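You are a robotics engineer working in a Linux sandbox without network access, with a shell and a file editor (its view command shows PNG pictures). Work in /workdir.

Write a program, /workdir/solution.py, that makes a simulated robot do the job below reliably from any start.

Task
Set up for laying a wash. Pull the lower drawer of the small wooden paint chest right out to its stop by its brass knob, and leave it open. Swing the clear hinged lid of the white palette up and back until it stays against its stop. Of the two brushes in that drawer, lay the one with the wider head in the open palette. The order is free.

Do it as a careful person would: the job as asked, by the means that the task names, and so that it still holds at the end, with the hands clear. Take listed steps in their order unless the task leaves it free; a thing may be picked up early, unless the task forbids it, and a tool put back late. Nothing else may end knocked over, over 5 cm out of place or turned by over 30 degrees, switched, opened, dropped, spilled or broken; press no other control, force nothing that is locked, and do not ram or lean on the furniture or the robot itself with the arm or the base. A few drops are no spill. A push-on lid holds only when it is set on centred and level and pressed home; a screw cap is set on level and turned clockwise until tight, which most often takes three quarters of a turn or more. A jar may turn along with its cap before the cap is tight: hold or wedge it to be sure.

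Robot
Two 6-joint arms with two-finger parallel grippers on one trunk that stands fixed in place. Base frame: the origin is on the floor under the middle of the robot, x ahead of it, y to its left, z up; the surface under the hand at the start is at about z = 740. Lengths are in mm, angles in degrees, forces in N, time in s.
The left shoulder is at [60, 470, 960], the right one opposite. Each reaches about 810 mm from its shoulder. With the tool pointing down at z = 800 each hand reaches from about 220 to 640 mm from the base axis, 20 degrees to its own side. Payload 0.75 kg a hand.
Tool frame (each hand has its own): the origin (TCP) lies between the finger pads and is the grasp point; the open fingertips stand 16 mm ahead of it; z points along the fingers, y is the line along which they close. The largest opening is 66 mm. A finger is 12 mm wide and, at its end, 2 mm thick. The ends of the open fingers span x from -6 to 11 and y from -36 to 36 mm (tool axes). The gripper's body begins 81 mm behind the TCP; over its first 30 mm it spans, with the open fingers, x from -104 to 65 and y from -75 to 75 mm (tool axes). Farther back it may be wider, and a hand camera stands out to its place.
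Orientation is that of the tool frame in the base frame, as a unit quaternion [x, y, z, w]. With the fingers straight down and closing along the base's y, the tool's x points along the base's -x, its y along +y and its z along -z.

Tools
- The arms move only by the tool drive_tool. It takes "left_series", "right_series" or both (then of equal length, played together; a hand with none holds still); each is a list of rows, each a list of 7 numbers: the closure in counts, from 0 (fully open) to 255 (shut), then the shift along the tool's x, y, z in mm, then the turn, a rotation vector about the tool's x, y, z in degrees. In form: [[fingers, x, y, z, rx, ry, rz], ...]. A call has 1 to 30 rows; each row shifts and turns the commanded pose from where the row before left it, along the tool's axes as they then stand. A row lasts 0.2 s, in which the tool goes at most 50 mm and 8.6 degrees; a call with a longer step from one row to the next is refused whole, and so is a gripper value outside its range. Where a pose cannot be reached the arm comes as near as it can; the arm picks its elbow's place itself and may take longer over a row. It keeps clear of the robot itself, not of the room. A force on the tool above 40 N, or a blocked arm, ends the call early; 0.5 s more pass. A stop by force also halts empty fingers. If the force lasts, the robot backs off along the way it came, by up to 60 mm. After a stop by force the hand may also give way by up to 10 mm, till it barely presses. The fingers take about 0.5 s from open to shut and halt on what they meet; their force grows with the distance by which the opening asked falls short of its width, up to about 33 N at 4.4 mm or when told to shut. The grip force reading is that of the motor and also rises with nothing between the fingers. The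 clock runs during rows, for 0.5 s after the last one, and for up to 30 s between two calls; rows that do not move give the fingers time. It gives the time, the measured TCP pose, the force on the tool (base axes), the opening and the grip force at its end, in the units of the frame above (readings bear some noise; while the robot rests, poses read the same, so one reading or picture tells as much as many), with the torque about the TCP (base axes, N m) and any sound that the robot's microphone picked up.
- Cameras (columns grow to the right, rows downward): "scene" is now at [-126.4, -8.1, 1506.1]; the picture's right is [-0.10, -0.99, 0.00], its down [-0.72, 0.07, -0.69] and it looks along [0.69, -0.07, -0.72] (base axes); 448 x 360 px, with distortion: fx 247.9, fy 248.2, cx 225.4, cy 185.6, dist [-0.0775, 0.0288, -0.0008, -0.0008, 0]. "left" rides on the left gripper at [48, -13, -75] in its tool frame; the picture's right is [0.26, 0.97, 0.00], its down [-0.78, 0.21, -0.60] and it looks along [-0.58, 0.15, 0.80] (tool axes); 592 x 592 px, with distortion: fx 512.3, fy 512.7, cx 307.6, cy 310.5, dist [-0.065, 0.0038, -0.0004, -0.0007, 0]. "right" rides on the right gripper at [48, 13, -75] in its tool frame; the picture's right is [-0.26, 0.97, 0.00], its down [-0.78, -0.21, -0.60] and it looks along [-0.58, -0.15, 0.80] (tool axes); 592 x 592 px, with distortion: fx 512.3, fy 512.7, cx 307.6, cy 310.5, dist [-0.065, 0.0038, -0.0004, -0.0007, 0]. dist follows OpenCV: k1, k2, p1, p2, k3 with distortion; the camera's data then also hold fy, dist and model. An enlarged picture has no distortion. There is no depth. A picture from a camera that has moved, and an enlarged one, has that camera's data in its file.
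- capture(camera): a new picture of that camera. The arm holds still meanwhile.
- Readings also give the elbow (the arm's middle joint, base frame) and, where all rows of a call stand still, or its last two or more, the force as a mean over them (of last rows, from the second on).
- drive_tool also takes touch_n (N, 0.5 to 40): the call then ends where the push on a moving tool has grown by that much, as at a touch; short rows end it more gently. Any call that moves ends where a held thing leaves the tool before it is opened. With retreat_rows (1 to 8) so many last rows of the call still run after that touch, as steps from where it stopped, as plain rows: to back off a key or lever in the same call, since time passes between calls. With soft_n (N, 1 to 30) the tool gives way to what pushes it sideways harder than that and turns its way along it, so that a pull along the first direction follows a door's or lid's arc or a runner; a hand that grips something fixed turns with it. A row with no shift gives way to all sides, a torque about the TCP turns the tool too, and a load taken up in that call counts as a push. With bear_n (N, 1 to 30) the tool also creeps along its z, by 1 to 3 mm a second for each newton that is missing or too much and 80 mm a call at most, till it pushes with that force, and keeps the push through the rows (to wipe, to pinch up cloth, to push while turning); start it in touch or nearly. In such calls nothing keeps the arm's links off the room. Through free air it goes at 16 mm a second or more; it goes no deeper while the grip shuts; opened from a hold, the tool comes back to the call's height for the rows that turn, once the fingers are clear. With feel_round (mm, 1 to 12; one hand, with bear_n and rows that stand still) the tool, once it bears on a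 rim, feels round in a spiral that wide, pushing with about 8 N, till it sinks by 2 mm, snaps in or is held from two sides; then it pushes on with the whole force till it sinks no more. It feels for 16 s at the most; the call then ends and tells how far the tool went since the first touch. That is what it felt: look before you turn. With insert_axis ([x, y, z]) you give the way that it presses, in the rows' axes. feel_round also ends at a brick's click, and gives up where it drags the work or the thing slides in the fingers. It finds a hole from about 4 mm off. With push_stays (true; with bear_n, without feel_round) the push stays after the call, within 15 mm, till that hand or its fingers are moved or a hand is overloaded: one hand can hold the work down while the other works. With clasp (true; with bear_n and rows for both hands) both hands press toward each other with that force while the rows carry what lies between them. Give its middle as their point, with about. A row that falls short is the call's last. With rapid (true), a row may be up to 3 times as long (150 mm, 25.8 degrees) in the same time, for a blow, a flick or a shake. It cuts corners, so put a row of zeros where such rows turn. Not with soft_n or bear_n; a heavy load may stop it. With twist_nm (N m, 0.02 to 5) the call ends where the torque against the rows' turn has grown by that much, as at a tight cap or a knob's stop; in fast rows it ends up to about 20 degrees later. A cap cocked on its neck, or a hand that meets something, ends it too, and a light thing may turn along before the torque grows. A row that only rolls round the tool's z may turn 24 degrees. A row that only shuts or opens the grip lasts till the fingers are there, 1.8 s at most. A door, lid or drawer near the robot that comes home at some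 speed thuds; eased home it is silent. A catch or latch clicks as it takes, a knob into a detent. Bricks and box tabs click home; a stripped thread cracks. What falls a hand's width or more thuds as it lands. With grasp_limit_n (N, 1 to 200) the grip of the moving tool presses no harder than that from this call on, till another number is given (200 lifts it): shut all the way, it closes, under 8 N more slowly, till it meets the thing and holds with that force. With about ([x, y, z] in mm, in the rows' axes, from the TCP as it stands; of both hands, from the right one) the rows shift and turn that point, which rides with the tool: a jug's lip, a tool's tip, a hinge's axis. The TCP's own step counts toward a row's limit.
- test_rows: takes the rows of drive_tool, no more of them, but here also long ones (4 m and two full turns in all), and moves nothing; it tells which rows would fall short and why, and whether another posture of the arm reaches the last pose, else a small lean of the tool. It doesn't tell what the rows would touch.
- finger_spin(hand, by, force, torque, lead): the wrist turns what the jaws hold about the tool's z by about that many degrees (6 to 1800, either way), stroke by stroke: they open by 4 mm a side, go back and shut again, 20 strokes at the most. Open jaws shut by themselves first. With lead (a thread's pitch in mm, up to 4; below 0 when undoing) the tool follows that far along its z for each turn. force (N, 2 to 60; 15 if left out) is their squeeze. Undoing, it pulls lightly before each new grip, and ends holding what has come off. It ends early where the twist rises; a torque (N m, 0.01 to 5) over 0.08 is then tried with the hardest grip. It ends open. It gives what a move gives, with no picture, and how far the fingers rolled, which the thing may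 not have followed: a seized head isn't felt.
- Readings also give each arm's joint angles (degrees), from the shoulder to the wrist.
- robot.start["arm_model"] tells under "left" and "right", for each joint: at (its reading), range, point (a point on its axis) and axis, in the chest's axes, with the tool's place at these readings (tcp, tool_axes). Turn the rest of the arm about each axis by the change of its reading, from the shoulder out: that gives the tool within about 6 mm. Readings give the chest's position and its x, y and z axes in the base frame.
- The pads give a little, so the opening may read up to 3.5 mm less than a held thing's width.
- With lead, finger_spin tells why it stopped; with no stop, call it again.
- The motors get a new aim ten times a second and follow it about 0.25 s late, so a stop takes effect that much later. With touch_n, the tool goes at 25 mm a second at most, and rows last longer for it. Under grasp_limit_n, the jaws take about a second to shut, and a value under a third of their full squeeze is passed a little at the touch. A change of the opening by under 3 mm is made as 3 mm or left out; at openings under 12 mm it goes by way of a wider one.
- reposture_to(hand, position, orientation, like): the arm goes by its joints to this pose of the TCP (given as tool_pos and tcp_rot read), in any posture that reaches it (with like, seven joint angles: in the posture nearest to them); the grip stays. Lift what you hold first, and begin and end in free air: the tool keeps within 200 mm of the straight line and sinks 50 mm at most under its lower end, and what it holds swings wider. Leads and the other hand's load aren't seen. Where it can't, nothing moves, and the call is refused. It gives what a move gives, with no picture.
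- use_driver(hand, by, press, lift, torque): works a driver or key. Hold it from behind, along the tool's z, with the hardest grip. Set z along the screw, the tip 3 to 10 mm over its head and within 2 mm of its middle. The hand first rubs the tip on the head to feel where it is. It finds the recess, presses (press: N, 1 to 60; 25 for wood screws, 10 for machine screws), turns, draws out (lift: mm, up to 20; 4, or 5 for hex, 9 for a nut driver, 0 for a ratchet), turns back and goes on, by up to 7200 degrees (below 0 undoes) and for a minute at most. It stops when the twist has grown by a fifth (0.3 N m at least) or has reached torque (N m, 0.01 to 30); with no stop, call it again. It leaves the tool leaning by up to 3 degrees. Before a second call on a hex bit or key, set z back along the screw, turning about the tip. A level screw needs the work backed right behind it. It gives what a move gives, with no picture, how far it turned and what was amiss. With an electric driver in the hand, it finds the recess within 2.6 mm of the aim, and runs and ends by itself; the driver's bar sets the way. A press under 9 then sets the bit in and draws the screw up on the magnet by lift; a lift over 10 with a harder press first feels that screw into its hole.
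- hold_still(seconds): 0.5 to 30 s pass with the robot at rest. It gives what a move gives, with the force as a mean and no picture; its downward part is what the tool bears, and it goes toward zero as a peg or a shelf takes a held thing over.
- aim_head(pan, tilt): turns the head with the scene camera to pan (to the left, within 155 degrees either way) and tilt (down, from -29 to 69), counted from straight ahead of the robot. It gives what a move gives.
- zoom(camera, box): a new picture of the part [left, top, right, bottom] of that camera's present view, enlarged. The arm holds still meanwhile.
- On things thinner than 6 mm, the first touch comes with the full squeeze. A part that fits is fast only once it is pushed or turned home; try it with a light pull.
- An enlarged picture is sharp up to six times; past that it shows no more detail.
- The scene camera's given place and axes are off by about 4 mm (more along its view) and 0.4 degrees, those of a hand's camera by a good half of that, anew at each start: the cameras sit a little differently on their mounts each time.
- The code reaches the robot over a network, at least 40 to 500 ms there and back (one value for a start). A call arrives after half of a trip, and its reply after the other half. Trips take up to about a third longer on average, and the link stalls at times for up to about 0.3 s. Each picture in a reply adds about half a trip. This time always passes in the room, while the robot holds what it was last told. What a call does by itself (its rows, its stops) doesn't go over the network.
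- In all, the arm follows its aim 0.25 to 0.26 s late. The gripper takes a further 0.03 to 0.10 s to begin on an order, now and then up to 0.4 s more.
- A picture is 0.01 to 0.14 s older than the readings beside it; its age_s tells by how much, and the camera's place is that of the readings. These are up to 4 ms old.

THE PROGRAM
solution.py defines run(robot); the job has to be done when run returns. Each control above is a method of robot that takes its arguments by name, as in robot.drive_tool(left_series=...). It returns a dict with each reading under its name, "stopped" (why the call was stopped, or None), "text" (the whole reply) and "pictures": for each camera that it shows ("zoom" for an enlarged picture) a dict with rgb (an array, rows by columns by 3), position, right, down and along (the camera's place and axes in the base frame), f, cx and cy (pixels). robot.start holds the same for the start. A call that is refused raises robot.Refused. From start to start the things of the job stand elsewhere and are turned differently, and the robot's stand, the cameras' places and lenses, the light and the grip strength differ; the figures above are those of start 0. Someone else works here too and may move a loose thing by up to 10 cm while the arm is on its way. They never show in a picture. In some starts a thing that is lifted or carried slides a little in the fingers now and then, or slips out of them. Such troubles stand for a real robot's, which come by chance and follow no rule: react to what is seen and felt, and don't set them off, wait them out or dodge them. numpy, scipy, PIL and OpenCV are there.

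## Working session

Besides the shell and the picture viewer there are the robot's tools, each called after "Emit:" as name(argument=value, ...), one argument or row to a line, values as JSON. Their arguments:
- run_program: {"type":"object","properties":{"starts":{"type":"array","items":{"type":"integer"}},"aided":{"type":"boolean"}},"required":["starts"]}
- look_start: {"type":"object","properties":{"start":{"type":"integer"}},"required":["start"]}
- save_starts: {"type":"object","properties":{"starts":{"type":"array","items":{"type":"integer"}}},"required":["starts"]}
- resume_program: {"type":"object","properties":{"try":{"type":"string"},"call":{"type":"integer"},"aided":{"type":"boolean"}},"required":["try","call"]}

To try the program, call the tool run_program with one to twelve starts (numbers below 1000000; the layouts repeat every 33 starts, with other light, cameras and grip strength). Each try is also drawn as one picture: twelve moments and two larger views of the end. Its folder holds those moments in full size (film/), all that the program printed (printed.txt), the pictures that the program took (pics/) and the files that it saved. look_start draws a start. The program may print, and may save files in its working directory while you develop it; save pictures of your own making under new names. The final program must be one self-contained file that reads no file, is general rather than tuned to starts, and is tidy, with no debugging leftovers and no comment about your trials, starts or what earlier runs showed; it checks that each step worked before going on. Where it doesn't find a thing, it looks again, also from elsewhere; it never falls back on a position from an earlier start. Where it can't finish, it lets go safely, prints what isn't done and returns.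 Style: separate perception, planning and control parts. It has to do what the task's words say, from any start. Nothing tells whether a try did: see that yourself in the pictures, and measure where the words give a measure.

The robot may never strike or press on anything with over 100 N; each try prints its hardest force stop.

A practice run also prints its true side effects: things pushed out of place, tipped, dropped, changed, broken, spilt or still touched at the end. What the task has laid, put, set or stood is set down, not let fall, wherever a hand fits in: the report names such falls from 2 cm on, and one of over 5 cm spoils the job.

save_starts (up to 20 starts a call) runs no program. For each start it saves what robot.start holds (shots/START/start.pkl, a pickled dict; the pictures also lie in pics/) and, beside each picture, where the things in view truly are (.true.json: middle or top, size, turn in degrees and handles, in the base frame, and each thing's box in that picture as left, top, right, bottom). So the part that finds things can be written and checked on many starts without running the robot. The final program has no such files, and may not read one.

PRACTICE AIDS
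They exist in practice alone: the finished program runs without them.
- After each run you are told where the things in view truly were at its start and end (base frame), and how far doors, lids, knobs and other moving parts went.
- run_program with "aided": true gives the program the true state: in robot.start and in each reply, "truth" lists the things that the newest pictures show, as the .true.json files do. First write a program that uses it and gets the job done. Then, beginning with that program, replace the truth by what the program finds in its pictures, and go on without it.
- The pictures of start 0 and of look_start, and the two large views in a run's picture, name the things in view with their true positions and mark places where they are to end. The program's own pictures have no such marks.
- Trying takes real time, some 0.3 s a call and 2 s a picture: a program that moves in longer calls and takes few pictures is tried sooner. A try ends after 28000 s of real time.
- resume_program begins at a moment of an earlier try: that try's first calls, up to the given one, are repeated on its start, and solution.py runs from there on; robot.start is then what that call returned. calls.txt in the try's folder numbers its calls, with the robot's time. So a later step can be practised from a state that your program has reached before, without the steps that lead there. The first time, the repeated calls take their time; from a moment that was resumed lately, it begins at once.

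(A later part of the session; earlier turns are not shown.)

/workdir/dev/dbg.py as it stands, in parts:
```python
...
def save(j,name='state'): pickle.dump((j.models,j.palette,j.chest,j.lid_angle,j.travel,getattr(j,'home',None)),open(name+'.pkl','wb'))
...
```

```bash
cd /workdir && sed -n 1,300p src/2_planning.py
```

```text
# ======================================================================================
# Planning: from poses to joint paths
# ======================================================================================

# ---- what is in the way ----

Box = namedtuple("Box", "frame low high")
Move = namedtuple("Move", "name joints score")
FAR = 3000.0
NO_LOAD = np.zeros((0, 3))
ROOM = [Box(pose(), (-FAR, -FAR, 0), (FAR, FAR, TABLE_Z))]
TABLE_EDGE = flat_pose(0, 0, -4.6) @ shift(-416 * X)
DECK = Box(pose(), (-FAR, -620, 795), (177, 620, 835))
TRUNK = [DECK, Box(pose(), (-FAR, -130, 0), (-30, 130, 1700)),
         *(Box(shift([60, 470 * side, 0]), (-150, -90, 800), (90, 90, 930)) for side in SIDES.values())]


def lid_frame(palette, angle):
    return palette @ turned_about(HINGE, spin(Y, -np.asarray(angle, float)))


def lid_angle_at(palette, tool):
    """The angle of a lid that passes between the fingers."""
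    x, _, z = place(np.linalg.inv(palette), tool[:3, 3]) - HINGE
    return np.degrees(np.arctan2(z, x) - np.arcsin((np.mean(LID_Z) - HINGE[2]) / np.hypot(x, z)))


def palette_boxes(palette, angle):
    """The tray's walls with its narrow side well, and the lid with its tab."""
    (x, y), lid = TRAY_HALF, lid_frame(palette, angle)
    return [Box(palette, (x - 4, -y, 0), (x, y, TRAY_TOP)), Box(palette, (-x, -y, 0), (4 - x, y, TRAY_TOP)),
            Box(palette, (-x, DIVIDER_Y - 2, 0), (x, y, TRAY_TOP)), Box(palette, (-x, -y, 0), (x, 4 - y, TRAY_TOP)),
            Box(lid, (*-LID_HALF, LID_Z[0]), (*LID_HALF, LID_Z[1])), Box(lid, (x, -30, 778), (TAB_X, 30, 782))]


def chest_boxes(chest):
    """The chest with its upper knob, and the things that lie and stand behind and beside it."""
    return [Box(chest, (CHEST_FRONT, -197, 0), (270, 197, BOARD_Z)),
            Box(chest, (3, -197, BOARD_Z - 8), (270, 197, BOARD_Z + 2)),
            Box(chest, (-10, -11, UPPER_KNOB_Z - 11), (CHEST_FRONT, 11, UPPER_KNOB_Z + 11)),
            Box(chest, (60, -FAR, 0), (FAR, -197, 1000)),
            Box(chest, (85, 197, 0), (FAR, FAR, 800)),
            Box(chest, (200, -FAR, 0), (FAR, FAR, FAR))]


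def drawer_boxes(chest, travel):
    frame = chest @ shift(points(-np.asarray(travel, float), 0, 0))
    return [Box(frame, (CHEST_FRONT, -186, 0), (CHEST_FRONT + 12, 186, 813)),
            Box(frame, (CHEST_FRONT, 170, 0), (200, 186, 810)),
            Box(frame, (CHEST_FRONT, -186, 0), (200, -170, 810)),
            Box(frame, (-10, -11, KNOB_Z - 11), (CHEST_FRONT, 11, KNOB_Z + 11))]


def furniture(chest, travel):
    return [*TRUNK, *chest_boxes(chest), *drawer_boxes(chest, travel)]


def arm_boxes(model, joints):
    tool, elbow, wrist = model.links(joints)
    boxes = [Box(tool, (-28, -58, -70), (28, 58, TIP)), Box(tool, (-25, -77, -112), (66, 77, -70)),
             Box(tool, (-108, -45, -240), (45, 45, -77))]
    for a, b in ((model.shoulder, elbow), (elbow, wrist)):
        rot = tool_rot(azimuth(b - a), -np.degrees(np.arcsin(unit(b - a)[2])))
        boxes.append(Box(pose(rot, a), (-55, -45, -30), (55, 45, norm(b - a) + 30)))
    return boxes


def finger_points(opening, backs=(0, 6, 14, 24, 36, 50, 70, 90)):
    """Points on the four long edges of both fingers (2 x n x 3, tool frame); the first four are the tip's."""
    back, edge, outer = grid(backs, (-1, 1), (0, 1))
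    finger = points(edge * np.minimum(6 + 0.4 * back, 28),
                    opening / 2 + outer * np.minimum(2 + 0.46 * back, 26), TIP - back)
    return np.array([finger * [1, -1, 1], finger])


BODY = np.array([*((x, y, -95, 17) for x in (-6, 22) for y in (-60, -30, 0, 30, 60)),
                 (52, -13, -84, 14), (52, 13, -84, 14), (-80, 0, -105, 28), (-80, 0, -135, 28), (-45, 0, -125, 28),
                 (0, 0, -130, 38), (0, 0, -165, 40), (0, 0, -200, 42)], float)


def gaps(spots, boxes):
    """The distance of each spot from the nearest box; below zero inside one."""
    least = np.full(spots.shape[:-1], FAR)
    for frame, low, high in boxes:
        local = (spots - frame[..., None, :3, 3]) @ frame[..., :3, :3]
        out = np.maximum(np.subtract(low, local), np.subtract(local, high))
        least = np.minimum(least, norm(np.maximum(out, 0)) + np.minimum(out.max(-1), 0))
    return least


def carried(tool, local):
    return local @ np.swapaxes(tool[..., :3, :3], -1, -2) + tool[..., None, :3, 3]


def clearance(model, joints, opening, boxes, work=(), load=NO_LOAD):
    """How far an arm and its load stay from the boxes; from the work, only the fingers need not."""
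    tool, elbow, wrist = model.links(joints)
    along = np.linspace(0, 0.85, 6)[:, None]
    body = np.concatenate([carried(tool, BODY[:, :3]), elbow[..., None, :] + along * (wrist - elbow)[..., None, :]], -2)
    radii = np.r_[BODY[:, 3], [40.0] * len(along)]
    fingers = carried(tool, np.vstack([*finger_points(opening), load]))
    return np.minimum((gaps(body, [*boxes, *work]) - radii).min(-1), gaps(fingers, boxes).min(-1))


def rate_paths(model, tools, opening, boxes, work=(), cost=0.0, force=0.0):
    """Joint paths for candidate tool paths (k x n x 4 x 4), in both bends of the wrist, and a score for each:
    roomy and relaxed is high, impossible is minus infinity. The harder an arm is to push, the more its elbow
    should be bent: in a stretched arm, friction takes the force reading to the limit."""
    bent = np.interp(force, (20, 36), (58, 90))
    joints = np.concatenate([model.solve(tools, bend) for bend in (1, -1)])
    spare = np.minimum(joints - JOINT_LOW, JOINT_HIGH - joints).min((1, 2))
    jumps = abs(np.diff(joints, axis=1, prepend=joints[:, :1])).max((1, 2))
    straight = abs(joints[..., 4]).min(1)
    able = np.flatnonzero((spare > 5) & (jumps < 50) & (straight > 10))
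    score = np.full(len(joints), -np.inf)
    if len(able):
        room = clearance(model, joints[able], opening, boxes, work).min(1)
        strain = (np.interp(joints[able, :, 2].min(1), (0, bent - 10, bent), (bent - 10, 3, 0))
                  + np.maximum(25 - straight[able], 0) / 2 + abs(joints[able][..., [3, 5]]).max(1).sum(-1) * 0.02)
        price = np.tile(np.broadcast_to(cost, len(tools)), 2)[able]
        score[able] = np.where(room > 3, np.minimum(room, 25) - strain - price, -np.inf)
    return joints, score


def best_path(model, tools, *conditions, **more):
    joints, score = rate_paths(model, tools, *conditions, **more)
    return Move(model.name, joints[score.argmax()], score.max())


def displaced(model, move, by):
    """The same move for a thing that has turned out to lie a little elsewhere."""
    joints = model.solve(shift(by) @ model.tool(move.joints), np.sign(move.joints[0, 4]))
    if np.isnan(joints).any():
        raise Trouble(f"the {model.name} arm does not reach that far")
    return move._replace(joints=joints)


def at(moves, stage):
    return {move.name: move.joints[stage] for move in moves}


def score_of(move):
    return move.score


def total(moves):
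    return sum(map(score_of, moves))


def shortfall(moves):
    return sum(min(move.score - 18, 0) for move in moves)


# ---- through free air ----

def plan_transit(model, start, goal, opening, boxes, load=NO_LOAD):
    """Joint waypoints from start to goal that keep clear of the boxes: the shortest of many tried detours."""
    weight = np.array([1, 1, 0.8, 0.3, 0.4, 0.2])
    ends = np.array([start, goal])
    tight = clearance(model, ends, opening, boxes, load=load) - 2

    def free(a, b):
        joints = np.linspace(a, b, int(norm((b - a) * weight) / 1.5) + 2)
        need = np.minimum((tight + 0.8 * norm((joints[:, None] - ends) * weight)).min(1), 30)
        return all((clearance(model, joints[::n], opening, boxes, load=load) >= need[::n]).all() for n in (6, 1))

    chance = np.random.default_rng(0)
    routes = [ends]
    for reach in np.linspace(0.15, 1.5, 400):
        detours = ends + reach * (chance.normal(size=(2, 6)) * [12, 10, 15, 25, 25, 15] + [0, -35, 10, 0, 0, 0])
        routes.append(np.array([start, *np.clip(detours, JOINT_LOW + 15, JOINT_HIGH - 15), goal]))
    for route in routes:
        if all(map(free, route[:-1], route[1:])):
            return route
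    raise Trouble(f"the {model.name} arm finds no free way")


def plan_escape(model, joints, opening, boxes):
    """A short way back and up for a hand that is close to something."""
    if clearance(model, joints, opening, boxes) < 20:
        for back, up in ((60, 40), (30, 60), (0, 70), (60, 0), (25, 25)):
            backed = model.tool(joints) @ shift(points(0, 0, [-back / 2, -back, -back]))
            path = model.solve(shift(points(0, 0, [0, 0, up])) @ backed, np.sign(joints[4]))
            room = clearance(model, np.vstack([joints, path]), opening, boxes)
            if abs(path - joints).max() < 45 and room.min() > min(room[0], 8) - 4:
                return path
    return joints


def parked(model):
    return model.solve(pose(tool_rot(0, 90), [300, 640 * SIDES[model.name], 1080]), 1)


def plan_looks(model, target, distance, boxes, count):
    """Joints from which the hand camera sees a target: the easiest, then those most unlike the ones before."""
    heading, dip, roll = grid(np.arange(-60, 61, 20), np.arange(30, 131, 20), np.arange(-180, 180, 45))
    rot = tool_rot(azimuth(target - model.shoulder) + heading, dip, roll)
    rot = rot[(rot @ model.gaze)[:, 2] < -0.6]
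    tools = pose(rot, target - rot @ (model.lens + distance * model.gaze))[:, None]
    joints, score = rate_paths(model, tools, FULL_OPENING, boxes)
    good = np.argsort(-score)[:(score > score.max() - 6).sum()]
    joints = joints[good, 0]
    joints = joints[clearance(model, joints, FULL_OPENING, boxes) > 45]
    chosen = list(joints[:1])
    while 0 < len(chosen) < min(count, len(joints)):
        chosen.append(joints[norm((joints[:, None] - chosen) * [2, 2, 2, 1, 1, 0.7]).min(1).argmax()])
    return chosen


def through(*stretches):
    """Candidate tool paths (k x n x 4 x 4) from single poses and from stretches of poses."""
    return np.concatenate([s if s.ndim == 4 else s[:, None] for s in stretches], 1)


# ---- holds on the palette ----

def hands_along(models, palette, side):
    """The arms for a front corner of the palette and for the rear corner across from it."""
    diagonal = palette[:3, :3] @ points(TRAY_HALF[0], side * TRAY_HALF[1], 0)
    return sorted(models.values(), key=lambda model: -model.shoulder @ diagonal)


def plan_fork(model, corner, way, boxes, force=0.0):
    """A steep hand takes a corner of the lid between its open fingers and stays with it along the palette's way.
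    The path runs: above, off, on at each pose of the way, off, above."""
    out = unit(points(*corner, 0))
    dip, roll, lean, gap = grid((55, 70, 80, 92, 104, 116), (0, 180), (0, -18, 18), (26, 18))
    spot = points(*(corner * LID_HALF), LID_Z[1] - 3) - out * (FULL_OPENING / 2 + 3)
    on = (pose(spin(out, lean) @ tool_rot(azimuth(-out), dip, roll), spot)
          @ shift(points(16 * np.cos(np.radians(roll)), 0, 25 - TIP)))
    off = shift(gap[:, None] * out - lean[:, None] / 3 * np.cross(Z, out)) @ on
    above = shift(70 * Z) @ off
    tools = through(way[0] @ above, way[0] @ off, way @ on[:, None], way[-1] @ off, way[-1] @ above)
    cost = abs(dip - 70) * (0.3 if corner[0] > 0 else 0.15) + abs(lean) * 0.2 + (26 - gap) * 0.6
    return best_path(model, tools, FULL_OPENING, boxes, ROOM, cost, force)


def plan_drag(model, way, boxes):
    """One hand pinches the lid's tab, which is nearly as wide as the jaws open: one finger goes ahead and sets itself
    against the tab's side. The path runs: above, off, beside, against, on at each pose of the way, off, above."""
    dip, roll, side = grid((66, 54, 42, 30), (0, 180), (1, -1))
    tab, aside = points(TAB_X - 6, 0, LID_Z[0] + 5), points(0, side, 0)
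    on = pose(tool_rot(180, dip, roll), tab) @ shift((7 - TIP) * Z)
    askew = turned_about(tab + aside * FULL_OPENING / 2, spin(Z, 15 * side)) @ on
    entry = [shift(out * X + by * aside + up * Z) @ askew for out, by, up in ((25, 9, 80), (25, 9, 5), (0, 9, 0), (0, -5, 0))]
    tools = through(way[0] @ through(*entry, shift(-3 * aside) @ on), way[1:] @ on[:, None],
                    way[-1] @ shift(points(25, 0, [10, 80])) @ on[:, None])
    return best_path(model, tools, FULL_OPENING, boxes, ROOM, 18 + 0.1 * abs(dip - 54))


def plan_shove(models, start, goal, boxes):
    """Both hands slide the palette, held by two opposite corners; where that is awkward, one drags it by the tab."""
    way = blend(start, goal, 4)
    options = [[plan_fork(model, sign * np.array([1, side]), way, boxes)
                for sign, model in zip((1, -1), hands_along(models, way[1], side))] for side in (1, -1)]
    return max(max(options, key=total), *([plan_drag(model, way, boxes)] for model in models.values()), key=shortfall)


def plan_pry(models, palette, boxes, force):
    """The lid's catch is stronger than the tray is heavy, and only the pads grip the tray. So one open hand takes
    a front corner, holds the side wall down with one pad and rolls until its other finger has raised the lid's edge.
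    The other hand backs the opposite corner. The paths run: above, off, on (through the roll), off, above."""
    toe, dips, rolls = 21.0, np.array([36.0, 39, 42]), np.linspace(9, 26.5 + 0.22 * force, 4)
    work = [*ROOM, *palette_boxes(palette, 0)]
    options = []
    for side in (1, -1):
        front, rear = hands_along(models, palette, side)
        rot = spin(X, -side * rolls) @ tool_rot(180 + side * toe, dips[:, None])
        pad, lifter = points(0, -side * FULL_OPENING / 2, TIP), points(-6, side * FULL_OPENING / 2, TIP)
        spot = points(TRAY_HALF[0] - 1 - (rot[:, :1] @ (lifter - pad))[..., 0], side * TRAY_HALF[1], TABLE_Z + 12)
        on = pose(rot, spot) @ shift(-pad)
        off, above = shift([15, 15 * side, 2]), shift([28, 28 * side, 70])
        tools = through(above @ on[:, 0], off @ on[:, 0], on, off @ on[:, -1], above @ on[:, -1])
        options.append([best_path(front, palette @ tools, FULL_OPENING, boxes, work, (dips - 48) * 2, force),
                        plan_fork(rear, -np.array([1, side]), np.array([palette] * len(rolls)), boxes, force)])
    return max(options, key=total)


# ---- the lid and the drawer ----

def plan_stretch(model, palette, first, last, boxes):
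    """Open jaws straddle the lid's edge from one angle to another: one finger lifts the lid, the other eases it down
    beyond its balance. The path runs: four poses that lead in, seven along the arc, and out."""
    edges = np.array([(TAB_X, 0, 0), *((LID_HALF[0], side * 125, 0) for side in (1, -1)),
                      *((80, side * LID_HALF[1], 90 * side) for side in (1, -1))])
    edge, roll, skew, tilt, end_skew, end_tilt = grid(range(len(edges)), (90, -90), (0, -30, 30),
                                                      (0, 30) if first else (10,), (0, -35, 35), (-40, -15, 10))
    rim = flat_pose(*edges[edge.astype(int)].T)
    angles = np.r_[first, np.linspace(first + 15, last, 6)] if first else np.linspace(20, last, 7)
    rot = (spin(Y, -np.linspace(tilt, end_tilt, 7).T)
           @ tool_rot(180 + np.linspace(skew, end_skew, 7).T, 0, roll[:, None]))
    lower_tip = shift(points(0, np.sign(roll) * FULL_OPENING / 2, -TIP))
    brink = 6 * np.sin(np.radians(abs(skew))) - 11 * (edge == 0)
    bearing = pose(rot, points(brink - 1, 0, LID_Z[0])[:, None]) @ shift(13 * Z) @ lower_tip[:, None]
    balanced = np.clip((angles - 55) / 25, first > 0, 1)[:, None, None]
    shallow = (edges[edge.astype(int), 2] != 0) & (not first)
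    hold = bearing + balanced * (pose(rot, points(np.where(shallow, -4, -22), 0, np.mean(LID_Z))[:, None]) - bearing)
    arc = lid_frame(pose(), angles) @ rim[:, None] @ hold
    if first:
        lead = [arc[:, 0] @ shift(-back * Z) for back in (80, 60, 40, 20)]
```

```bash
cd /workdir && sed -n 300,600p src/2_planning.py
```

```text
        lead = [arc[:, 0] @ shift(-back * Z) for back in (80, 60, 40, 20)]
    else:
        rot = spin(Y, -17) @ tool_rot(180 + skew, 0, roll)
        lead = [rim @ pose(rot, points(brink + out, 0, z)) @ lower_tip
                for out, z in ((45, 835), (26, 768), (-1, 776), (-9, 793))]
    tools = palette @ through(*lead, arc, arc[:, -1] @ shift(-70 * Z))
    work = [*ROOM, *palette_boxes(palette, np.r_[[first] * 4, angles, last])]
    cost = (5 * (edge > 0) * (not first) + 0.08 * (abs(skew) + abs(end_tilt)) + 0.04 * abs(end_skew - skew)
            + shallow * ((10 - end_tilt) / 10) ** 2 - 18)
    return best_path(model, tools, FULL_OPENING, boxes, work, cost)


def plan_swing(models, palette, boxes):
    """One stretch if an arm can follow the lid all the way; else one arm hands the lid over to the other."""
    options = [[plan_stretch(model, palette, 0, LID_STOP, boxes)] for model in models.values()]
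    for angle, (lifter, taker) in itertools.product((55, 35), itertools.permutations(models.values())):
        if max(map(shortfall, options)) > -8:
            break
        lift = plan_stretch(lifter, palette, 0, angle, boxes)
        if lift.score > -np.inf:
            held = [box for joints in lift.joints[-2:] for box in arm_boxes(lifter, joints)]
            options.append([lift, plan_stretch(taker, palette, angle, LID_STOP, [*boxes, *held])])
    return max(options, key=lambda moves: shortfall(moves) - 4 * len(moves))


KNOB_OPENING = 44.0
PULLS = np.r_[0, 25, 70, 115, DRAWER_TRAVEL + np.arange(0, 21, 4)]


def plan_pull(models, chest, travel, boxes):
    """The path runs: off the knob, on it through the pulls that are still to be made, and up."""
    heading, dip = grid((0, -10, 10), (28, 36, 44, 52))
    travels = np.maximum(PULLS, travel)
    on = pose(tool_rot(heading, dip)[:, None], points(-travels - 3, 0, KNOB_Z))
    tools = chest @ through(on[:, 0] @ shift(-60 * Z), on, shift([-15, 0, 50]) @ on[:, -1])
    work = [*ROOM, *chest_boxes(chest), *drawer_boxes(chest, np.r_[travel, travels, DRAWER_TRAVEL])]
    cost = abs(heading) * 0.4 + (dip - 28) * 0.25 - 8
    return max((best_path(model, tools, KNOB_OPENING, boxes, work, cost) for model in models.values()), key=score_of)


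def plan_opening(models, palette, chest):
    """Whether the drawer had better be pulled before the lid is swung, and the moves for both."""
    options = []
    for travel, angle in ((0, LID_STOP), (DRAWER_TRAVEL, 0)):
        moves = [plan_pull(models, chest, 0, [*TRUNK, *palette_boxes(palette, angle)])]
        if moves[0].score > -np.inf:
            moves += plan_swing(models, palette, furniture(chest, travel))
        options.append((travel > 0, moves))
        if shortfall(moves) > -4 or separation(palette_boxes(palette, 0), open_drawer(chest)) < 6:
            break
    return max(options, key=lambda option: shortfall(option[1]))


# ---- where the palette should lie ----

FARTHEST_SHIFT = 48.5
FARTHEST_TURN = 28.0


class Impasse(Trouble):
    """As things lie, there is no way to open the palette."""


def open_drawer(chest):
    front, *_, knob = drawer_boxes(chest, DRAWER_TRAVEL + 4)
    return [front._replace(high=(200, *front.high[1:])), knob]


def separation(these, those):
    """How far two sets of upright boxes lie apart, seen from above; below zero where they overlap."""
    def beyond(a, b):
        corners = carried(np.linalg.inv(a.frame) @ b.frame, grid(*zip(b.low, b.high)).T[::2])[..., :2]
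        return np.maximum(corners.min(-2) - a.high[:2], a.low[:2] - corners.max(-2)).max(-1)
    return np.min([np.maximum(beyond(a, b), beyond(b, a)) for a in these for b in those], 0)


def room_to_open(places, chest):
    """The room that a palette has for swinging its lid back and for standing beside the open drawer."""
    def behind(box):
        lean, height = np.radians(LID_STOP - 90), min(box.high[2] - HINGE[2], 2 * LID_HALF[0])
        reach = (LID_Z[1] - HINGE[2]) / np.cos(lean) + height * np.tan(lean)
        return separation([Box(places, (HINGE[0] - reach, -LID_HALF[1], 0), (HINGE[0], LID_HALF[1], 0))], [box])

    fixed, drawer = [DECK, *chest_boxes(chest)], open_drawer(chest)
    trays = Box(places, (*-TRAY_HALF, 0), (*TRAY_HALF, 0))
    beside_drawer = np.min([separation([trays], drawer), *map(behind, drawer)], 0)
    return np.min([separation(palette_boxes(places, 0)[-2:], fixed), *map(behind, fixed), beside_drawer + 5], 0)


def places_around(frame, reach, step, turns):
    ticks = step * np.arange(-(reach // step), reach // step + 1)
    x, y, turn = grid(ticks, ticks, turns)
    return (shift(points(x, y, 0)) @ frame @ flat_pose(0, 0, turn))[np.hypot(x, y) <= reach]


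def supported(places, home, chest):
    """Whether places lie well within the table's front edge, or no nearer to it than the palette was."""
    def depth(frames):
        return place(np.linalg.inv(chest @ TABLE_EDGE), frames[..., :3, 3])[..., 0]
    return depth(places) >= min(depth(home), 95) - 8


def best_place(models, places, bonus, merit, boxes):
    """The place that is best for the next steps, counting the effort and the risk of getting there; or None.
    The first place is where the palette lies now."""
    palette, away = places[0], np.arange(len(places)) > 0
    distance, turn = apart(places, palette)
    bonus = bonus - distance * 0.04 - turn * 0.06 - 6 * away
    hope = bonus + np.where(away, shortfall(plan_shove(models, palette, palette, boxes)), FAR)
    best, most = None, -np.inf
    for tried in range(150):
        i = hope.argmax()
        if hope[i] <= most + 4 + 0.2 * tried:
            break
        hope[mismatch(places, places[i]) < 20 if i else 0] = -np.inf
        worth = bonus[i] + (shortfall(plan_shove(models, palette, places[i], boxes)) if i else 0)
        for moves in merit(places[i]) if worth > most else ():
            worth += shortfall(moves)
            if worth <= most:
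                break
        if worth > most:
            best, most = places[i], worth
    return best


def plan_open_place(models, palette, home, chest, boxes):
    """Where the palette is to end: with room for its lid and the drawer, and near its own place.
    One that already lies farther off may stay about there if it cannot be taken back."""
    def merit(spot):
        yield plan_opening(models, spot, chest)[1]

    for anchor in (home, palette) if apart(palette, home)[0] > FARTHEST_SHIFT else (home,):
        places = np.concatenate([[palette], places_around(anchor, FARTHEST_SHIFT - 1, 4, np.arange(-26, 27, 2))])
        distance, turn = apart(places, anchor)[0], apart(places, home)[1]
        room = room_to_open(places, chest)
        bonus = (np.interp(room, (-8, 8, 20), (-27, 8, 20)) - np.maximum(turn - 23, 0) * 0.7
                 - np.interp(distance, (30, 40, 44, FARTHEST_SHIFT), (0, 3, 8, 24)))
        allowed = (room > -8) & (distance < FARTHEST_SHIFT) & (turn < FARTHEST_TURN) & supported(places, home, chest)
        spot = best_place(models, places, np.where(allowed, bonus, -np.inf), merit, boxes)
        if spot is not None:
            return spot
    raise Impasse("the palette has no room to stand open beside the open drawer within 5 cm of its place")


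def plan_pry_place(models, palette, end, chest, boxes, force):
    """Where the catch is to be undone; if it can be, where the palette is or where it is to end."""
    def merit(spot):
        yield plan_pry(models, spot, boxes, force)
        if mismatch(spot, end) > 0:
            yield plan_shove(models, spot, end, boxes)

    places = np.concatenate([[palette, end], places_around(palette, 115, 35, np.arange(-48, 49, 12))])
    room = separation(palette_boxes(places, 0)[-2:], boxes)
    allowed = (room >= min(room[0], 15)) & supported(places, palette, chest)
    spot = best_place(models, places, np.where(allowed, -4.0 * (mismatch(places, end) > 0), -np.inf), merit, boxes)
    if spot is None:
        raise Impasse("the hands cannot get at the palette's corners")
    return spot


# ---- the brush ----

BRUSH_OPENING = 24.0
BRUSH_OUTLINE = np.vstack([points(np.linspace(-HANDLE_HALF, HANDLE_HALF, 7), 0, 0),
                           points(*grid((HANDLE_HALF + 30, BRUSH_END), (-WIDE_HEAD / 2, WIDE_HEAD / 2)), 0)])
BALANCE = 38.0
EASY_SCORE = 8.0


def floor_at(spot, palette, chest):
    in_tray, in_chest = (place(np.linalg.inv(frame), spot)[:2] for frame in (palette, chest))
    if (abs(in_tray) < TRAY_HALF).all():
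        return TRAY_FLOOR
    return DRAWER_FLOOR if in_chest[0] > CHEST_FRONT - DRAWER_TRAVEL and abs(in_chest[1]) < 180 else TABLE_Z


def lies_in_tray(brush, palette):
    ends = place(np.linalg.inv(palette) @ brush, points([-50, 50], 0, 0))
    return (abs(ends[:, :2]) < TRAY_HALF).all()


def holds_brush(width):
    return 4 < width < 2 * HANDLE_RADIUS + 5


def station_of(grip):
    return place(grip, (TIP - HANDLE_RADIUS) * Z)[..., 0]


def has_slid(before, now):
    """Whether two grips differ by enough to make another hand miss the handle."""
    stations = points([BALANCE - 32, BALANCE + 32], 0, 0)
    return (abs(place(before @ np.linalg.inv(now), stations) - stations) > [14, 8, 8]).any()


def brush_grips(station):
    """Tool poses in the brush frame that pinch the handle there, with the fingertips down at the floor."""
    tilt, lean, flip = grid(np.arange(-36, 37, 12), np.arange(-28, 29, 4), (0, 180))
    rot = spin(X, lean) @ tool_rot(0, 90 + tilt, flip)
    return pose(rot, points(station, 0, 5 * np.sin(np.radians(abs(tilt))) - HANDLE_RADIUS)) @ shift(-TIP * Z)


def descents(tools):
    return shift(points(0, 0, [90, 55, 25, 0])) @ tools.reshape(-1, 1, 4, 4)


def rate_grips(model, brushes, grips, boxes):
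    """A score for each place of the brush with each grip."""
    score = rate_paths(model, descents(brushes[:, None] @ grips), BRUSH_OPENING, boxes, ROOM)[1]
    return score.reshape(2, len(brushes), len(grips)).max(0) - abs(grips[:, :2, 2]) @ [2, 4]


def tray_places(palette, boxes):
    """Places for the brush on the tray's floor, and what each costs for being near a wall or off the middle."""
    x, turn, end = grid((0, -25, 25, -50, 50), np.arange(-45, 46, 15), (90, -90))
    places = palette @ pose(spin(Z, turn + end), points(x, (DIVIDER_Y - TRAY_HALF[1]) / 2, TRAY_FLOOR + HANDLE_RADIUS))
    places = places @ shift((HANDLE_HALF - BRUSH_END) / 2 * X)
    room = gaps(carried(places, BRUSH_OUTLINE), boxes).min(-1)
    return places[room > 16], (abs(x) * 0.1 + np.maximum(28 - room, 0) * 0.4)[room > 16]


def table_places(chest, boxes):
    x, y, turn = grid((150, 250), np.arange(-200, 701, 100), np.arange(0, 360, 45))
    places = chest @ TABLE_EDGE @ pose(spin(Z, turn), points(x, y, TABLE_Z + HANDLE_RADIUS))
    return places, np.where(gaps(carried(places, BRUSH_OUTLINE), boxes).min(-1) > 30, 0, np.inf)


def rate_laying(model, grips, palette, boxes):
    places, cost = tray_places(palette, boxes)
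    return (rate_grips(model, places, grips, boxes) - cost[:, None]).max(0)


def plan_pick(models, brush, palette, boxes):
    """The grip, as near the brush's balance as may be, and the way down to it.
    A grip that also serves to lay the brush in the tray is preferred."""
    for aside in (0, 15, -15, 30, -30, -50):
        grips = brush_grips(BALANCE + aside)
        options = []
        for model in models.values():
            score = rate_grips(model, brush[None], grips, boxes)[0]
            able = score > -np.inf
            if able.any():
                score[able] += 0.15 * np.clip(rate_laying(model, grips[able], palette, boxes), 0, 20)
                options.append((score.max(), grips[score.argmax()], model))
        if options:
            _, grip, model = max(options, key=lambda option: option[0])
            return grip, best_path(model, descents(brush @ grip), BRUSH_OPENING, boxes, ROOM)
    raise Trouble("no hand can get at the brush")


def plan_lay(model, grip, palette, boxes):
    places, cost = tray_places(palette, boxes)
    return best_path(model, descents(places @ grip), BRUSH_OPENING, boxes, ROOM, cost)


def plan_put_aside(model, grip, chest, boxes):
    places, cost = table_places(chest, boxes)
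    return best_path(model, descents(places @ grip), BRUSH_OPENING, boxes, ROOM, cost)


def fingers_apart(a, b):
    """How far the fingers at tool pose b stay beside or ahead of those at a, when both pinch the handle."""
    spots = carried(np.linalg.inv(a) @ b, np.vstack(finger_points(2 * HANDLE_RADIUS)))
    back = TIP - spots[..., 2]
    return np.maximum(abs(spots[..., 0]) - 6 - 0.4 * back, -back).min(-1)


def plan_meeting(giver, grip, taker, palette, eye, boxes):
    """The hands face each other where the eye sees the handle's slant, and the taker pinches it beside the giver's
    fingers. Gives the taker's grip and both moves; the paths run: off, on."""
    held = station_of(grip)
    grips = np.concatenate([brush_grips(min(held + aside, HANDLE_HALF - 6)) for aside in (-32, 32, -48)])
    opposed = pose(spin(X, 180)) @ grips @ shift(6 * Z)
    room = np.minimum(fingers_apart(grip, opposed), fingers_apart(opposed, grip))
    safety = 3 * np.minimum(room, 8) - 0.3 * abs(station_of(grips) - 20)
    best = (rate_laying(taker, grips, palette, boxes) + safety).argmax()
    x, z, heading, roll = grid((330, 420), (900, 980, 1060, 1140), (0, -25, 25), np.arange(0, 360, 30))
    brushes = pose(tool_rot(90 * SIDES[giver.name] + heading, 0, roll), points(x, 0, z))
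    boxes = [*boxes, *ROOM]
    facing = abs(((brushes @ grip)[:, :3, 1] * unit(eye - brushes[:, :3, 3])).sum(-1))
    cost = np.where(gaps(carried(brushes, BRUSH_OUTLINE), boxes).min(-1) > 40,
                    (z - 900) * 0.02 + np.interp(facing, (0.4, 0.75), (10, 0)), np.inf)
    rated = [rate_paths(model, through(brushes @ hold @ shift(-70 * Z), brushes @ hold), KNOB_OPENING, boxes, cost=cost)
             for model, hold in ((giver, grip), (taker, opposed[best]))]
    i = sum(score.reshape(2, -1).max(0) for _, score in rated).argmax()
    note("meeting", held, place(grips[best], TIP * Z)[0], room[best], facing[i], z[i], heading[i], roll[i])
    return grips[best], [max((Move(model.name, joints[k], score[k]) for k in (i, i + len(brushes))), key=score_of)
                         for model, (joints, score) in zip((giver, taker), rated)]
```

```bash
cd /workdir && cat src/0_geometry.py src/3_control.py
```

```text
"""Set up for laying a wash: open the palette and the lower drawer, lay the wide brush in the palette.

The parts are geometry, perception, planning, control and the job itself.
Lengths are in mm, angles in degrees, forces in N; poses are 4 x 4 matrices in the base frame.
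"""
import contextlib
import itertools
from collections import namedtuple

import cv2
import numpy as np
from scipy import ndimage
from scipy.optimize import least_squares
from scipy.spatial.transform import Rotation

# ======================================================================================
# Geometry: the shapes of the things and of the arms
# ======================================================================================

TABLE_Z = 740.0

# Palette frame: origin under the tray's middle, x toward the lid's tab, z as in the base frame.
TRAY_HALF = np.array([107.0, 156.0])
TRAY_FLOOR = 744.0
TRAY_TOP = 773.0
RIM_HALF = np.array([105.5, 154.3])
RIM_Z = 771.0
DIVIDER_Y = 122.0
LID_HALF = np.array([112.0, 161.0])
LID_Z = (775.0, 787.0)
TAB_X = 127.0
TAB_WIDTH = 60.0
HINGE = np.array([-113.0, 0.0, 753.0])
LID_STOP = 109.0

# Chest frame: origin under the lower knob of the shut chest, x into the chest.
KNOB_Z = 781.0
UPPER_KNOB_Z = 847.0
KNOB_SIZE = 21.2
CHEST_FRONT = 19.0
BOARD_HALF = np.array([122.5, 192.5])
BOARD_MIDDLE = 128.0
BOARD_Z = 892.0
DRAWER_TRAVEL = 155.0
DRAWER_FLOOR = 756.0

# Brush frame: origin in the middle of the handle, x toward the head.
HANDLE_HALF = 74.0
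HANDLE_RADIUS = 6.0
HANDLE_SHAPE = ((-HANDLE_HALF, 30.0, HANDLE_HALF), (4.5, 11.0, 8.5))
BRUSH_END = 136.0
WIDE_HEAD = 30.0

SIDES = {"left": 1.0, "right": -1.0}
FULL_OPENING = 66.0
TIP = 16.0
JOINT_LOW = np.array([-175.0, -104, 2, -175, -105, -175])
JOINT_HIGH = np.array([175.0, 70, 178, 175, 126, 175])
X, Y, Z = np.eye(3)


class Trouble(Exception):
    """A step did not work."""


def norm(v):
    return np.linalg.norm(v, axis=-1)


def unit(v):
    return v / norm(v)[..., None]


def wrap(angle):
    return (angle + 180.0) % 360.0 - 180.0


def azimuth(v):
    return np.degrees(np.arctan2(v[..., 1], v[..., 0]))


def points(x, y, z):
    return np.stack(np.broadcast_arrays(x, y, z), -1).astype(float)


def grid(*values):
    """Every combination of the values, one array for each argument."""
    return np.array(list(itertools.product(*values)), float).T


def spin(axis, angle):
    a = np.radians(np.asarray(angle, float))[..., None, None]
    k = np.cross(np.eye(3), axis)
    return np.eye(3) + np.sin(a) * k + (1 - np.cos(a)) * (k @ k)


def pose(rot=np.eye(3), pos=np.zeros(3)):
    pos = np.asarray(pos, float)
    out = np.zeros(np.broadcast_shapes(rot.shape[:-2], pos.shape[:-1]) + (4, 4))
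    out[..., :3, :3], out[..., :3, 3], out[..., 3, 3] = rot, pos, 1.0
    return out


def shift(by):
    return pose(pos=by)


def flat_pose(x, y, yaw):
    return pose(spin(Z, yaw), points(x, y, 0.0))


def yaw_of(frame):
    return azimuth(frame[..., :3, 0])


def turned_about(point, rot):
    return shift(point) @ pose(rot) @ shift(-point)


def small_turn(degrees):
    return Rotation.from_rotvec(np.radians(degrees)).as_matrix()


def turn_between(a, b):
    """The rotation vector that takes pose a to pose b, in a's axes."""
    return np.degrees(Rotation.from_matrix(a[:3, :3].T @ b[:3, :3]).as_rotvec())


def place(frame, local):
    """Points given in a frame, in the base frame."""
    return (frame[..., :3, :3] @ np.asarray(local, float)[..., None])[..., 0] + frame[..., :3, 3]


def apart(a, b):
    """How far two poses of a thing differ: distance, and difference in heading."""
    return norm(a[..., :2, 3] - b[..., :2, 3]), abs(wrap(yaw_of(a) - yaw_of(b)))


def mismatch(a, b):
    """About how far the corners of a thing the size of the palette differ between two poses."""
    distance, turn = apart(a, b)
    return distance + 3 * turn


def blend(a, b, count):
    turn = turn_between(a, b)
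    return np.array([pose(a[:3, :3] @ small_turn(turn * t), a[:3, 3] + (b - a)[:3, 3] * t)
                     for t in np.linspace(0, 1, count)])


def tool_rot(heading, dip, roll=0.0):
    """Fingers pointing along a heading and dipped below level; without roll the jaws close level."""
    return spin(Z, heading) @ spin(Y, dip) @ spin(X, roll) @ spin(Y, 90.0)


class ArmModel:
    """Kinematics of one arm. Its errors are six joint offsets, a shift of the shoulder,
    and a shift and a turn of the hand camera on its mount."""

    UPPER = np.array([59.55, 0.0, 300.0])
    FORE = 300.0
    HAND = 199.8

    def __init__(self, name, errors=np.zeros(15)):
        side = SIDES[name]
        self.name = name
        self.offsets = errors[:6]
        self.signs = np.array([-side, 1, 1, -side, 1, -side])
        self.shoulder = np.array([60.0, 470.0 * side, 960.0]) + errors[6:9]
        self.lens = np.array([48.0, -13.0 * side, -75.0])
        self.gaze = np.array([-0.58, 0.15 * side, 0.80])
        self.mount = shift(errors[9:12]) @ turned_about(self.lens, small_turn(errors[12:]))

    def links(self, joints):
        """Tool pose, elbow and wrist at these joint readings."""
        a = np.moveaxis((joints + self.offsets) * self.signs, -1, 0)
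        rot = spin(Z, a[0]) @ spin(Y, a[1])
        elbow = self.shoulder + rot @ self.UPPER
        rot = rot @ spin(Y, a[2] - 90)
        wrist = elbow + rot[..., 0] * self.FORE
        rot = rot @ spin(X, a[3]) @ spin(Y, a[4]) @ spin(X, a[5])
        return pose(rot @ spin(Y, 90), wrist + rot[..., 0] * self.HAND), elbow, wrist

    def tool(self, joints):
        return self.links(joints)[0]

    def solve(self, tool, bend):
        """Joint readings for tool poses, with the wrist bent one way (1) or the other (-1); NaN out of reach."""
        wrist = tool[..., :3, 3] - self.HAND * tool[..., :3, 2] - self.shoulder
        upper, out, span = norm(self.UPPER), norm(wrist[..., :2]), norm(wrist)
        span = np.where((span < upper + self.FORE - 3) & (span > 150), span, np.nan)
        rise = np.arctan2(wrist[..., 2], out) + np.arccos((upper**2 + span**2 - self.FORE**2) / (2 * upper * span))
        fall = np.degrees(np.arctan2(upper * np.sin(rise) - wrist[..., 2], out - upper * np.cos(rise)))
        lean = np.degrees(np.arctan2(self.UPPER[2], self.UPPER[0]) - rise)
        m = spin(Y, -fall) @ spin(Z, -azimuth(wrist)) @ tool[..., :3, :3] @ spin(Y, -90)
        hand = np.degrees([np.arctan2(bend * m[..., 1, 0], -bend * m[..., 2, 0]),
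                           bend * np.arccos(np.clip(m[..., 0, 0], -1, 1)),
                           np.arctan2(bend * m[..., 0, 1], bend * m[..., 0, 2])])
        return np.stack([azimuth(wrist), lean, fall - lean + 90, *hand], -1) * self.signs - self.offsets

    def levers(self, joints):
        """How far the fingertips go for a degree of each joint (6 x 3)."""
        tips = place(self.tool(joints + 0.01 * np.eye(7, 6)), TIP * Z)
        return (tips[:6] - tips[6]) / 0.01
# ======================================================================================
# Control: from joint paths to rows, and the taking of pictures
# ======================================================================================

STIFFNESS = np.array([150.0, 265, 265, 100, 130, 17]) * 1000 * np.radians(1) ** 2
BLOCKED = 18.0


class Slip(Trouble):
    """A move ended because something came out from between the fingers."""


class Overload(Trouble):
    """A move ended because the force on a hand passed the robot's limit."""


class Arm:
    """One soft arm. To be at its aim, it is commanded beyond it by what its weight,
    the friction in its joints and the force that it is to exert take away."""

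    def __init__(self, name, reading):
        self.name = name
        self.nominal = self.model = ArmModel(name)
        self.take(reading)
        self.opening = self.width
        self.aim, self.sense, self.push = self.joints, np.zeros(6), np.zeros(3)

    def take(self, reading):
        coarse = np.delete(reading[f"{self.name}_joint angles"], 2)
        tool = pose(Rotation.from_quat(reading[f"{self.name}_tcp_rot"]).as_matrix(), reading[f"{self.name}_tool_pos"])
        fine = self.nominal.solve(tool, 1 if coarse[4] > 0 else -1)
        self.joints = fine if abs(fine - coarse).max() < 0.5 else coarse
        self.width = reading[f"{self.name}_gripper_width"]

    @property
    def tool(self):
        return self.model.tool(self.joints)

    def command(self):
        lean, elbow = np.radians(self.aim[1:3])
        upper, fore = 0.2 * np.cos(lean) + np.sin(lean), np.sin(lean + elbow)
        sag = np.array([0, upper + 0.75 * fore, 0.45 * fore, 0, 0, 0])
        friction = np.array([0.12, 0.1 + abs(0.45 * upper + 0.72 * fore), 0.1 + 0.5 * abs(fore), 0.1, 0.2, 0.1])
        give = self.nominal.levers(self.aim) @ self.push / STIFFNESS
        return self.nominal.tool(self.aim - sag + self.sense * friction + give)

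    def step(self, aim, push, relax=False):
        """Moves the aim on, and gives the commanded poses before and after."""
        before = self.command()
        self.sense = np.zeros(6) if relax else np.clip(self.sense + (aim - self.aim) / 0.06, -1, 1)
        self.aim, self.push = aim, push
        return before, self.command()

    def rows(self, before, after, count):
        poses = blend(before, after, count + 1)
        closure = float(np.clip(255 * (1 - self.opening / FULL_OPENING), 0, 255))
        return [[closure, *(a[:3, :3].T @ (b - a)[:3, 3]).tolist(), *turn_between(a, b).tolist()]
                for a, b in zip(poses, poses[1:])]


class Motion:
    """Drives both arms."""

    def __init__(self, robot):
        self.robot = robot
        self.arms = {name: Arm(name, robot.start) for name in SIDES}

    def _send(self, steps):
        series = {name: [] for name in steps[0]}
        for step in steps:
            count = int(max(max(norm((b - a)[:3, 3]) / 45, norm(turn_between(a, b)) / 8) for a, b in step.values())) + 1
            for name, (a, b) in step.items():
                series[name] += self.arms[name].rows(a, b, count)
        for first in range(0, max(map(len, series.values())), 30):
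            reply = self.robot.drive_tool(**{f"{name}_series": rows[first:first + 30] for name, rows in series.items()})
            self.reply = reply
            for arm in self.arms.values():
                arm.take(reply)
            if reply["stopped"]:
                for arm in map(self.arms.get, series):
                    arm.aim, arm.sense, arm.push = arm.joints, np.array([0, 1.0, 1, 0, 0, 0]), np.zeros(3)
                why = reply["stopped"]
                raise (Slip if "left the tool" in why else Overload if "force" in why else Trouble)(why)

    def follow(self, paths, pace, push=None):
        """Runs one or both arms through equally many joint waypoints, at about pace mm a row, easing in and out.
        With push (a force for each arm) they are in touch with something and build that force up on the way."""
        arms = [self.arms[name] for name in paths]
        knots = [np.vstack([arm.aim, paths[arm.name]]) for arm in arms]
        forces = [(arm.push, push[arm.name] if push else np.zeros(3)) for arm in arms]
        lengths = np.max([norm(np.diff(k, axis=0) * [9, 10, 8, 4, 5, 4]) for k in knots], 0) + 0.01
        marks = np.r_[0, np.cumsum(lengths)] / lengths.sum()
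        count = int((lengths.sum() + max(norm(b - a) for a, b in forces)) / pace) + 3
        calls = count // 22 + 1
        ramp = np.linspace(0, 1, count // calls + 2)[1:]
        for call in range(calls):
            steps = [{arm.name: arm.step(np.array([np.interp(t, marks, column) for column in k.T]), a + (b - a) * t)
                      for arm, k, (a, b) in zip(arms, knots, forces)}
                     for t in (call + ramp * ramp * (3 - 2 * ramp)) / calls]
            if call == calls - 1:
                steps += [{arm.name: arm.step(arm.aim, arm.push, relax) for arm in arms}
                          for relax in (False, False, False, not push)]
            self._send(steps)
        if not push:
            for arm in arms:
                arm.aim = arm.joints

    def arrive(self, paths, pace=12, within=1.2):
        """Follows paths through free air and corrects the end until the fingertips are there."""
        goals = {name: np.atleast_2d(path)[-1] for name, path in paths.items()}
        for _ in range(4):
            with contextlib.suppress(Slip):
                self.follow(paths, pace)
            misses = {name: norm(self.miss(name, goal)) for name, goal in goals.items()}
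            note("miss", *misses.values(), within)
            if max(misses.values()) > within + BLOCKED:
                raise Trouble("a hand is held up on its way")
            paths = {name: goals[name] for name in goals if misses[name] > within}
            if not paths:
                break

    def rest(self, name):
        """Ends an arm's push and leaves it to the friction in its joints."""
        arm = self.arms[name]
        self._send([{name: arm.step(arm.aim, np.zeros(3), relax=True)}])

    def miss(self, name, goal):
        arm = self.arms[name]
        return place(arm.tool, TIP * Z) - place(arm.model.tool(goal), TIP * Z)

    def jaws(self, name, opening):
        arm = self.arms[name]
        if abs(arm.opening - opening) > 1:
            arm.opening = opening
            self._send([{name: arm.step(arm.aim, arm.push)}] * 3)
        return arm.width


class Eyes:
    """Takes the pictures."""

    def __init__(self, robot):
        self.robot = robot
        self.wide = View(robot.start["pictures"]["scene"])

    def turn(self, pan, tilt):
        self.robot.aim_head(pan=float(pan), tilt=float(tilt))

    def overview(self):
        self.wide = self.picture("scene")
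        return self.wide

    def close_up(self, frame, low, high):
        corners = place(frame, grid(*zip(low, high)).T)
        return View(self.robot.zoom(camera="scene", box=self.wide.box_around(corners))["pictures"]["zoom"])

    def picture(self, camera):
        return View(self.robot.capture(camera=camera)["pictures"][camera])

    def from_hand(self, arm):
        """A hand camera's picture, with the camera where it truly is."""
        view = self.picture(arm.name)
        view.pose = arm.tool @ arm.model.mount @ np.linalg.inv(arm.nominal.tool(arm.joints)) @ view.pose
        return view
```

```bash
cd /workdir && python3 - <<'P'
from PIL import Image
fs=['runs/079_start139/pics/148_zoom.png','runs/079_start139/pics/150_zoom.png','runs/079_start139/pics/151_left.png','runs/079_start125/pics/112_zoom.png','runs/079_start125/pics/117_zoom.png','runs/079_start125/pics/118_right.png']
W=Image.new('RGB',(1500,1000))
for i,f in enumerate(fs):
    im=Image.open(f).convert('RGB');im.thumbnail((500,500));W.paste(im,((i%3)*500,(i//3)*500))
W.save('/tmp/cmp079.png')
P
```

```text
(no output)
```

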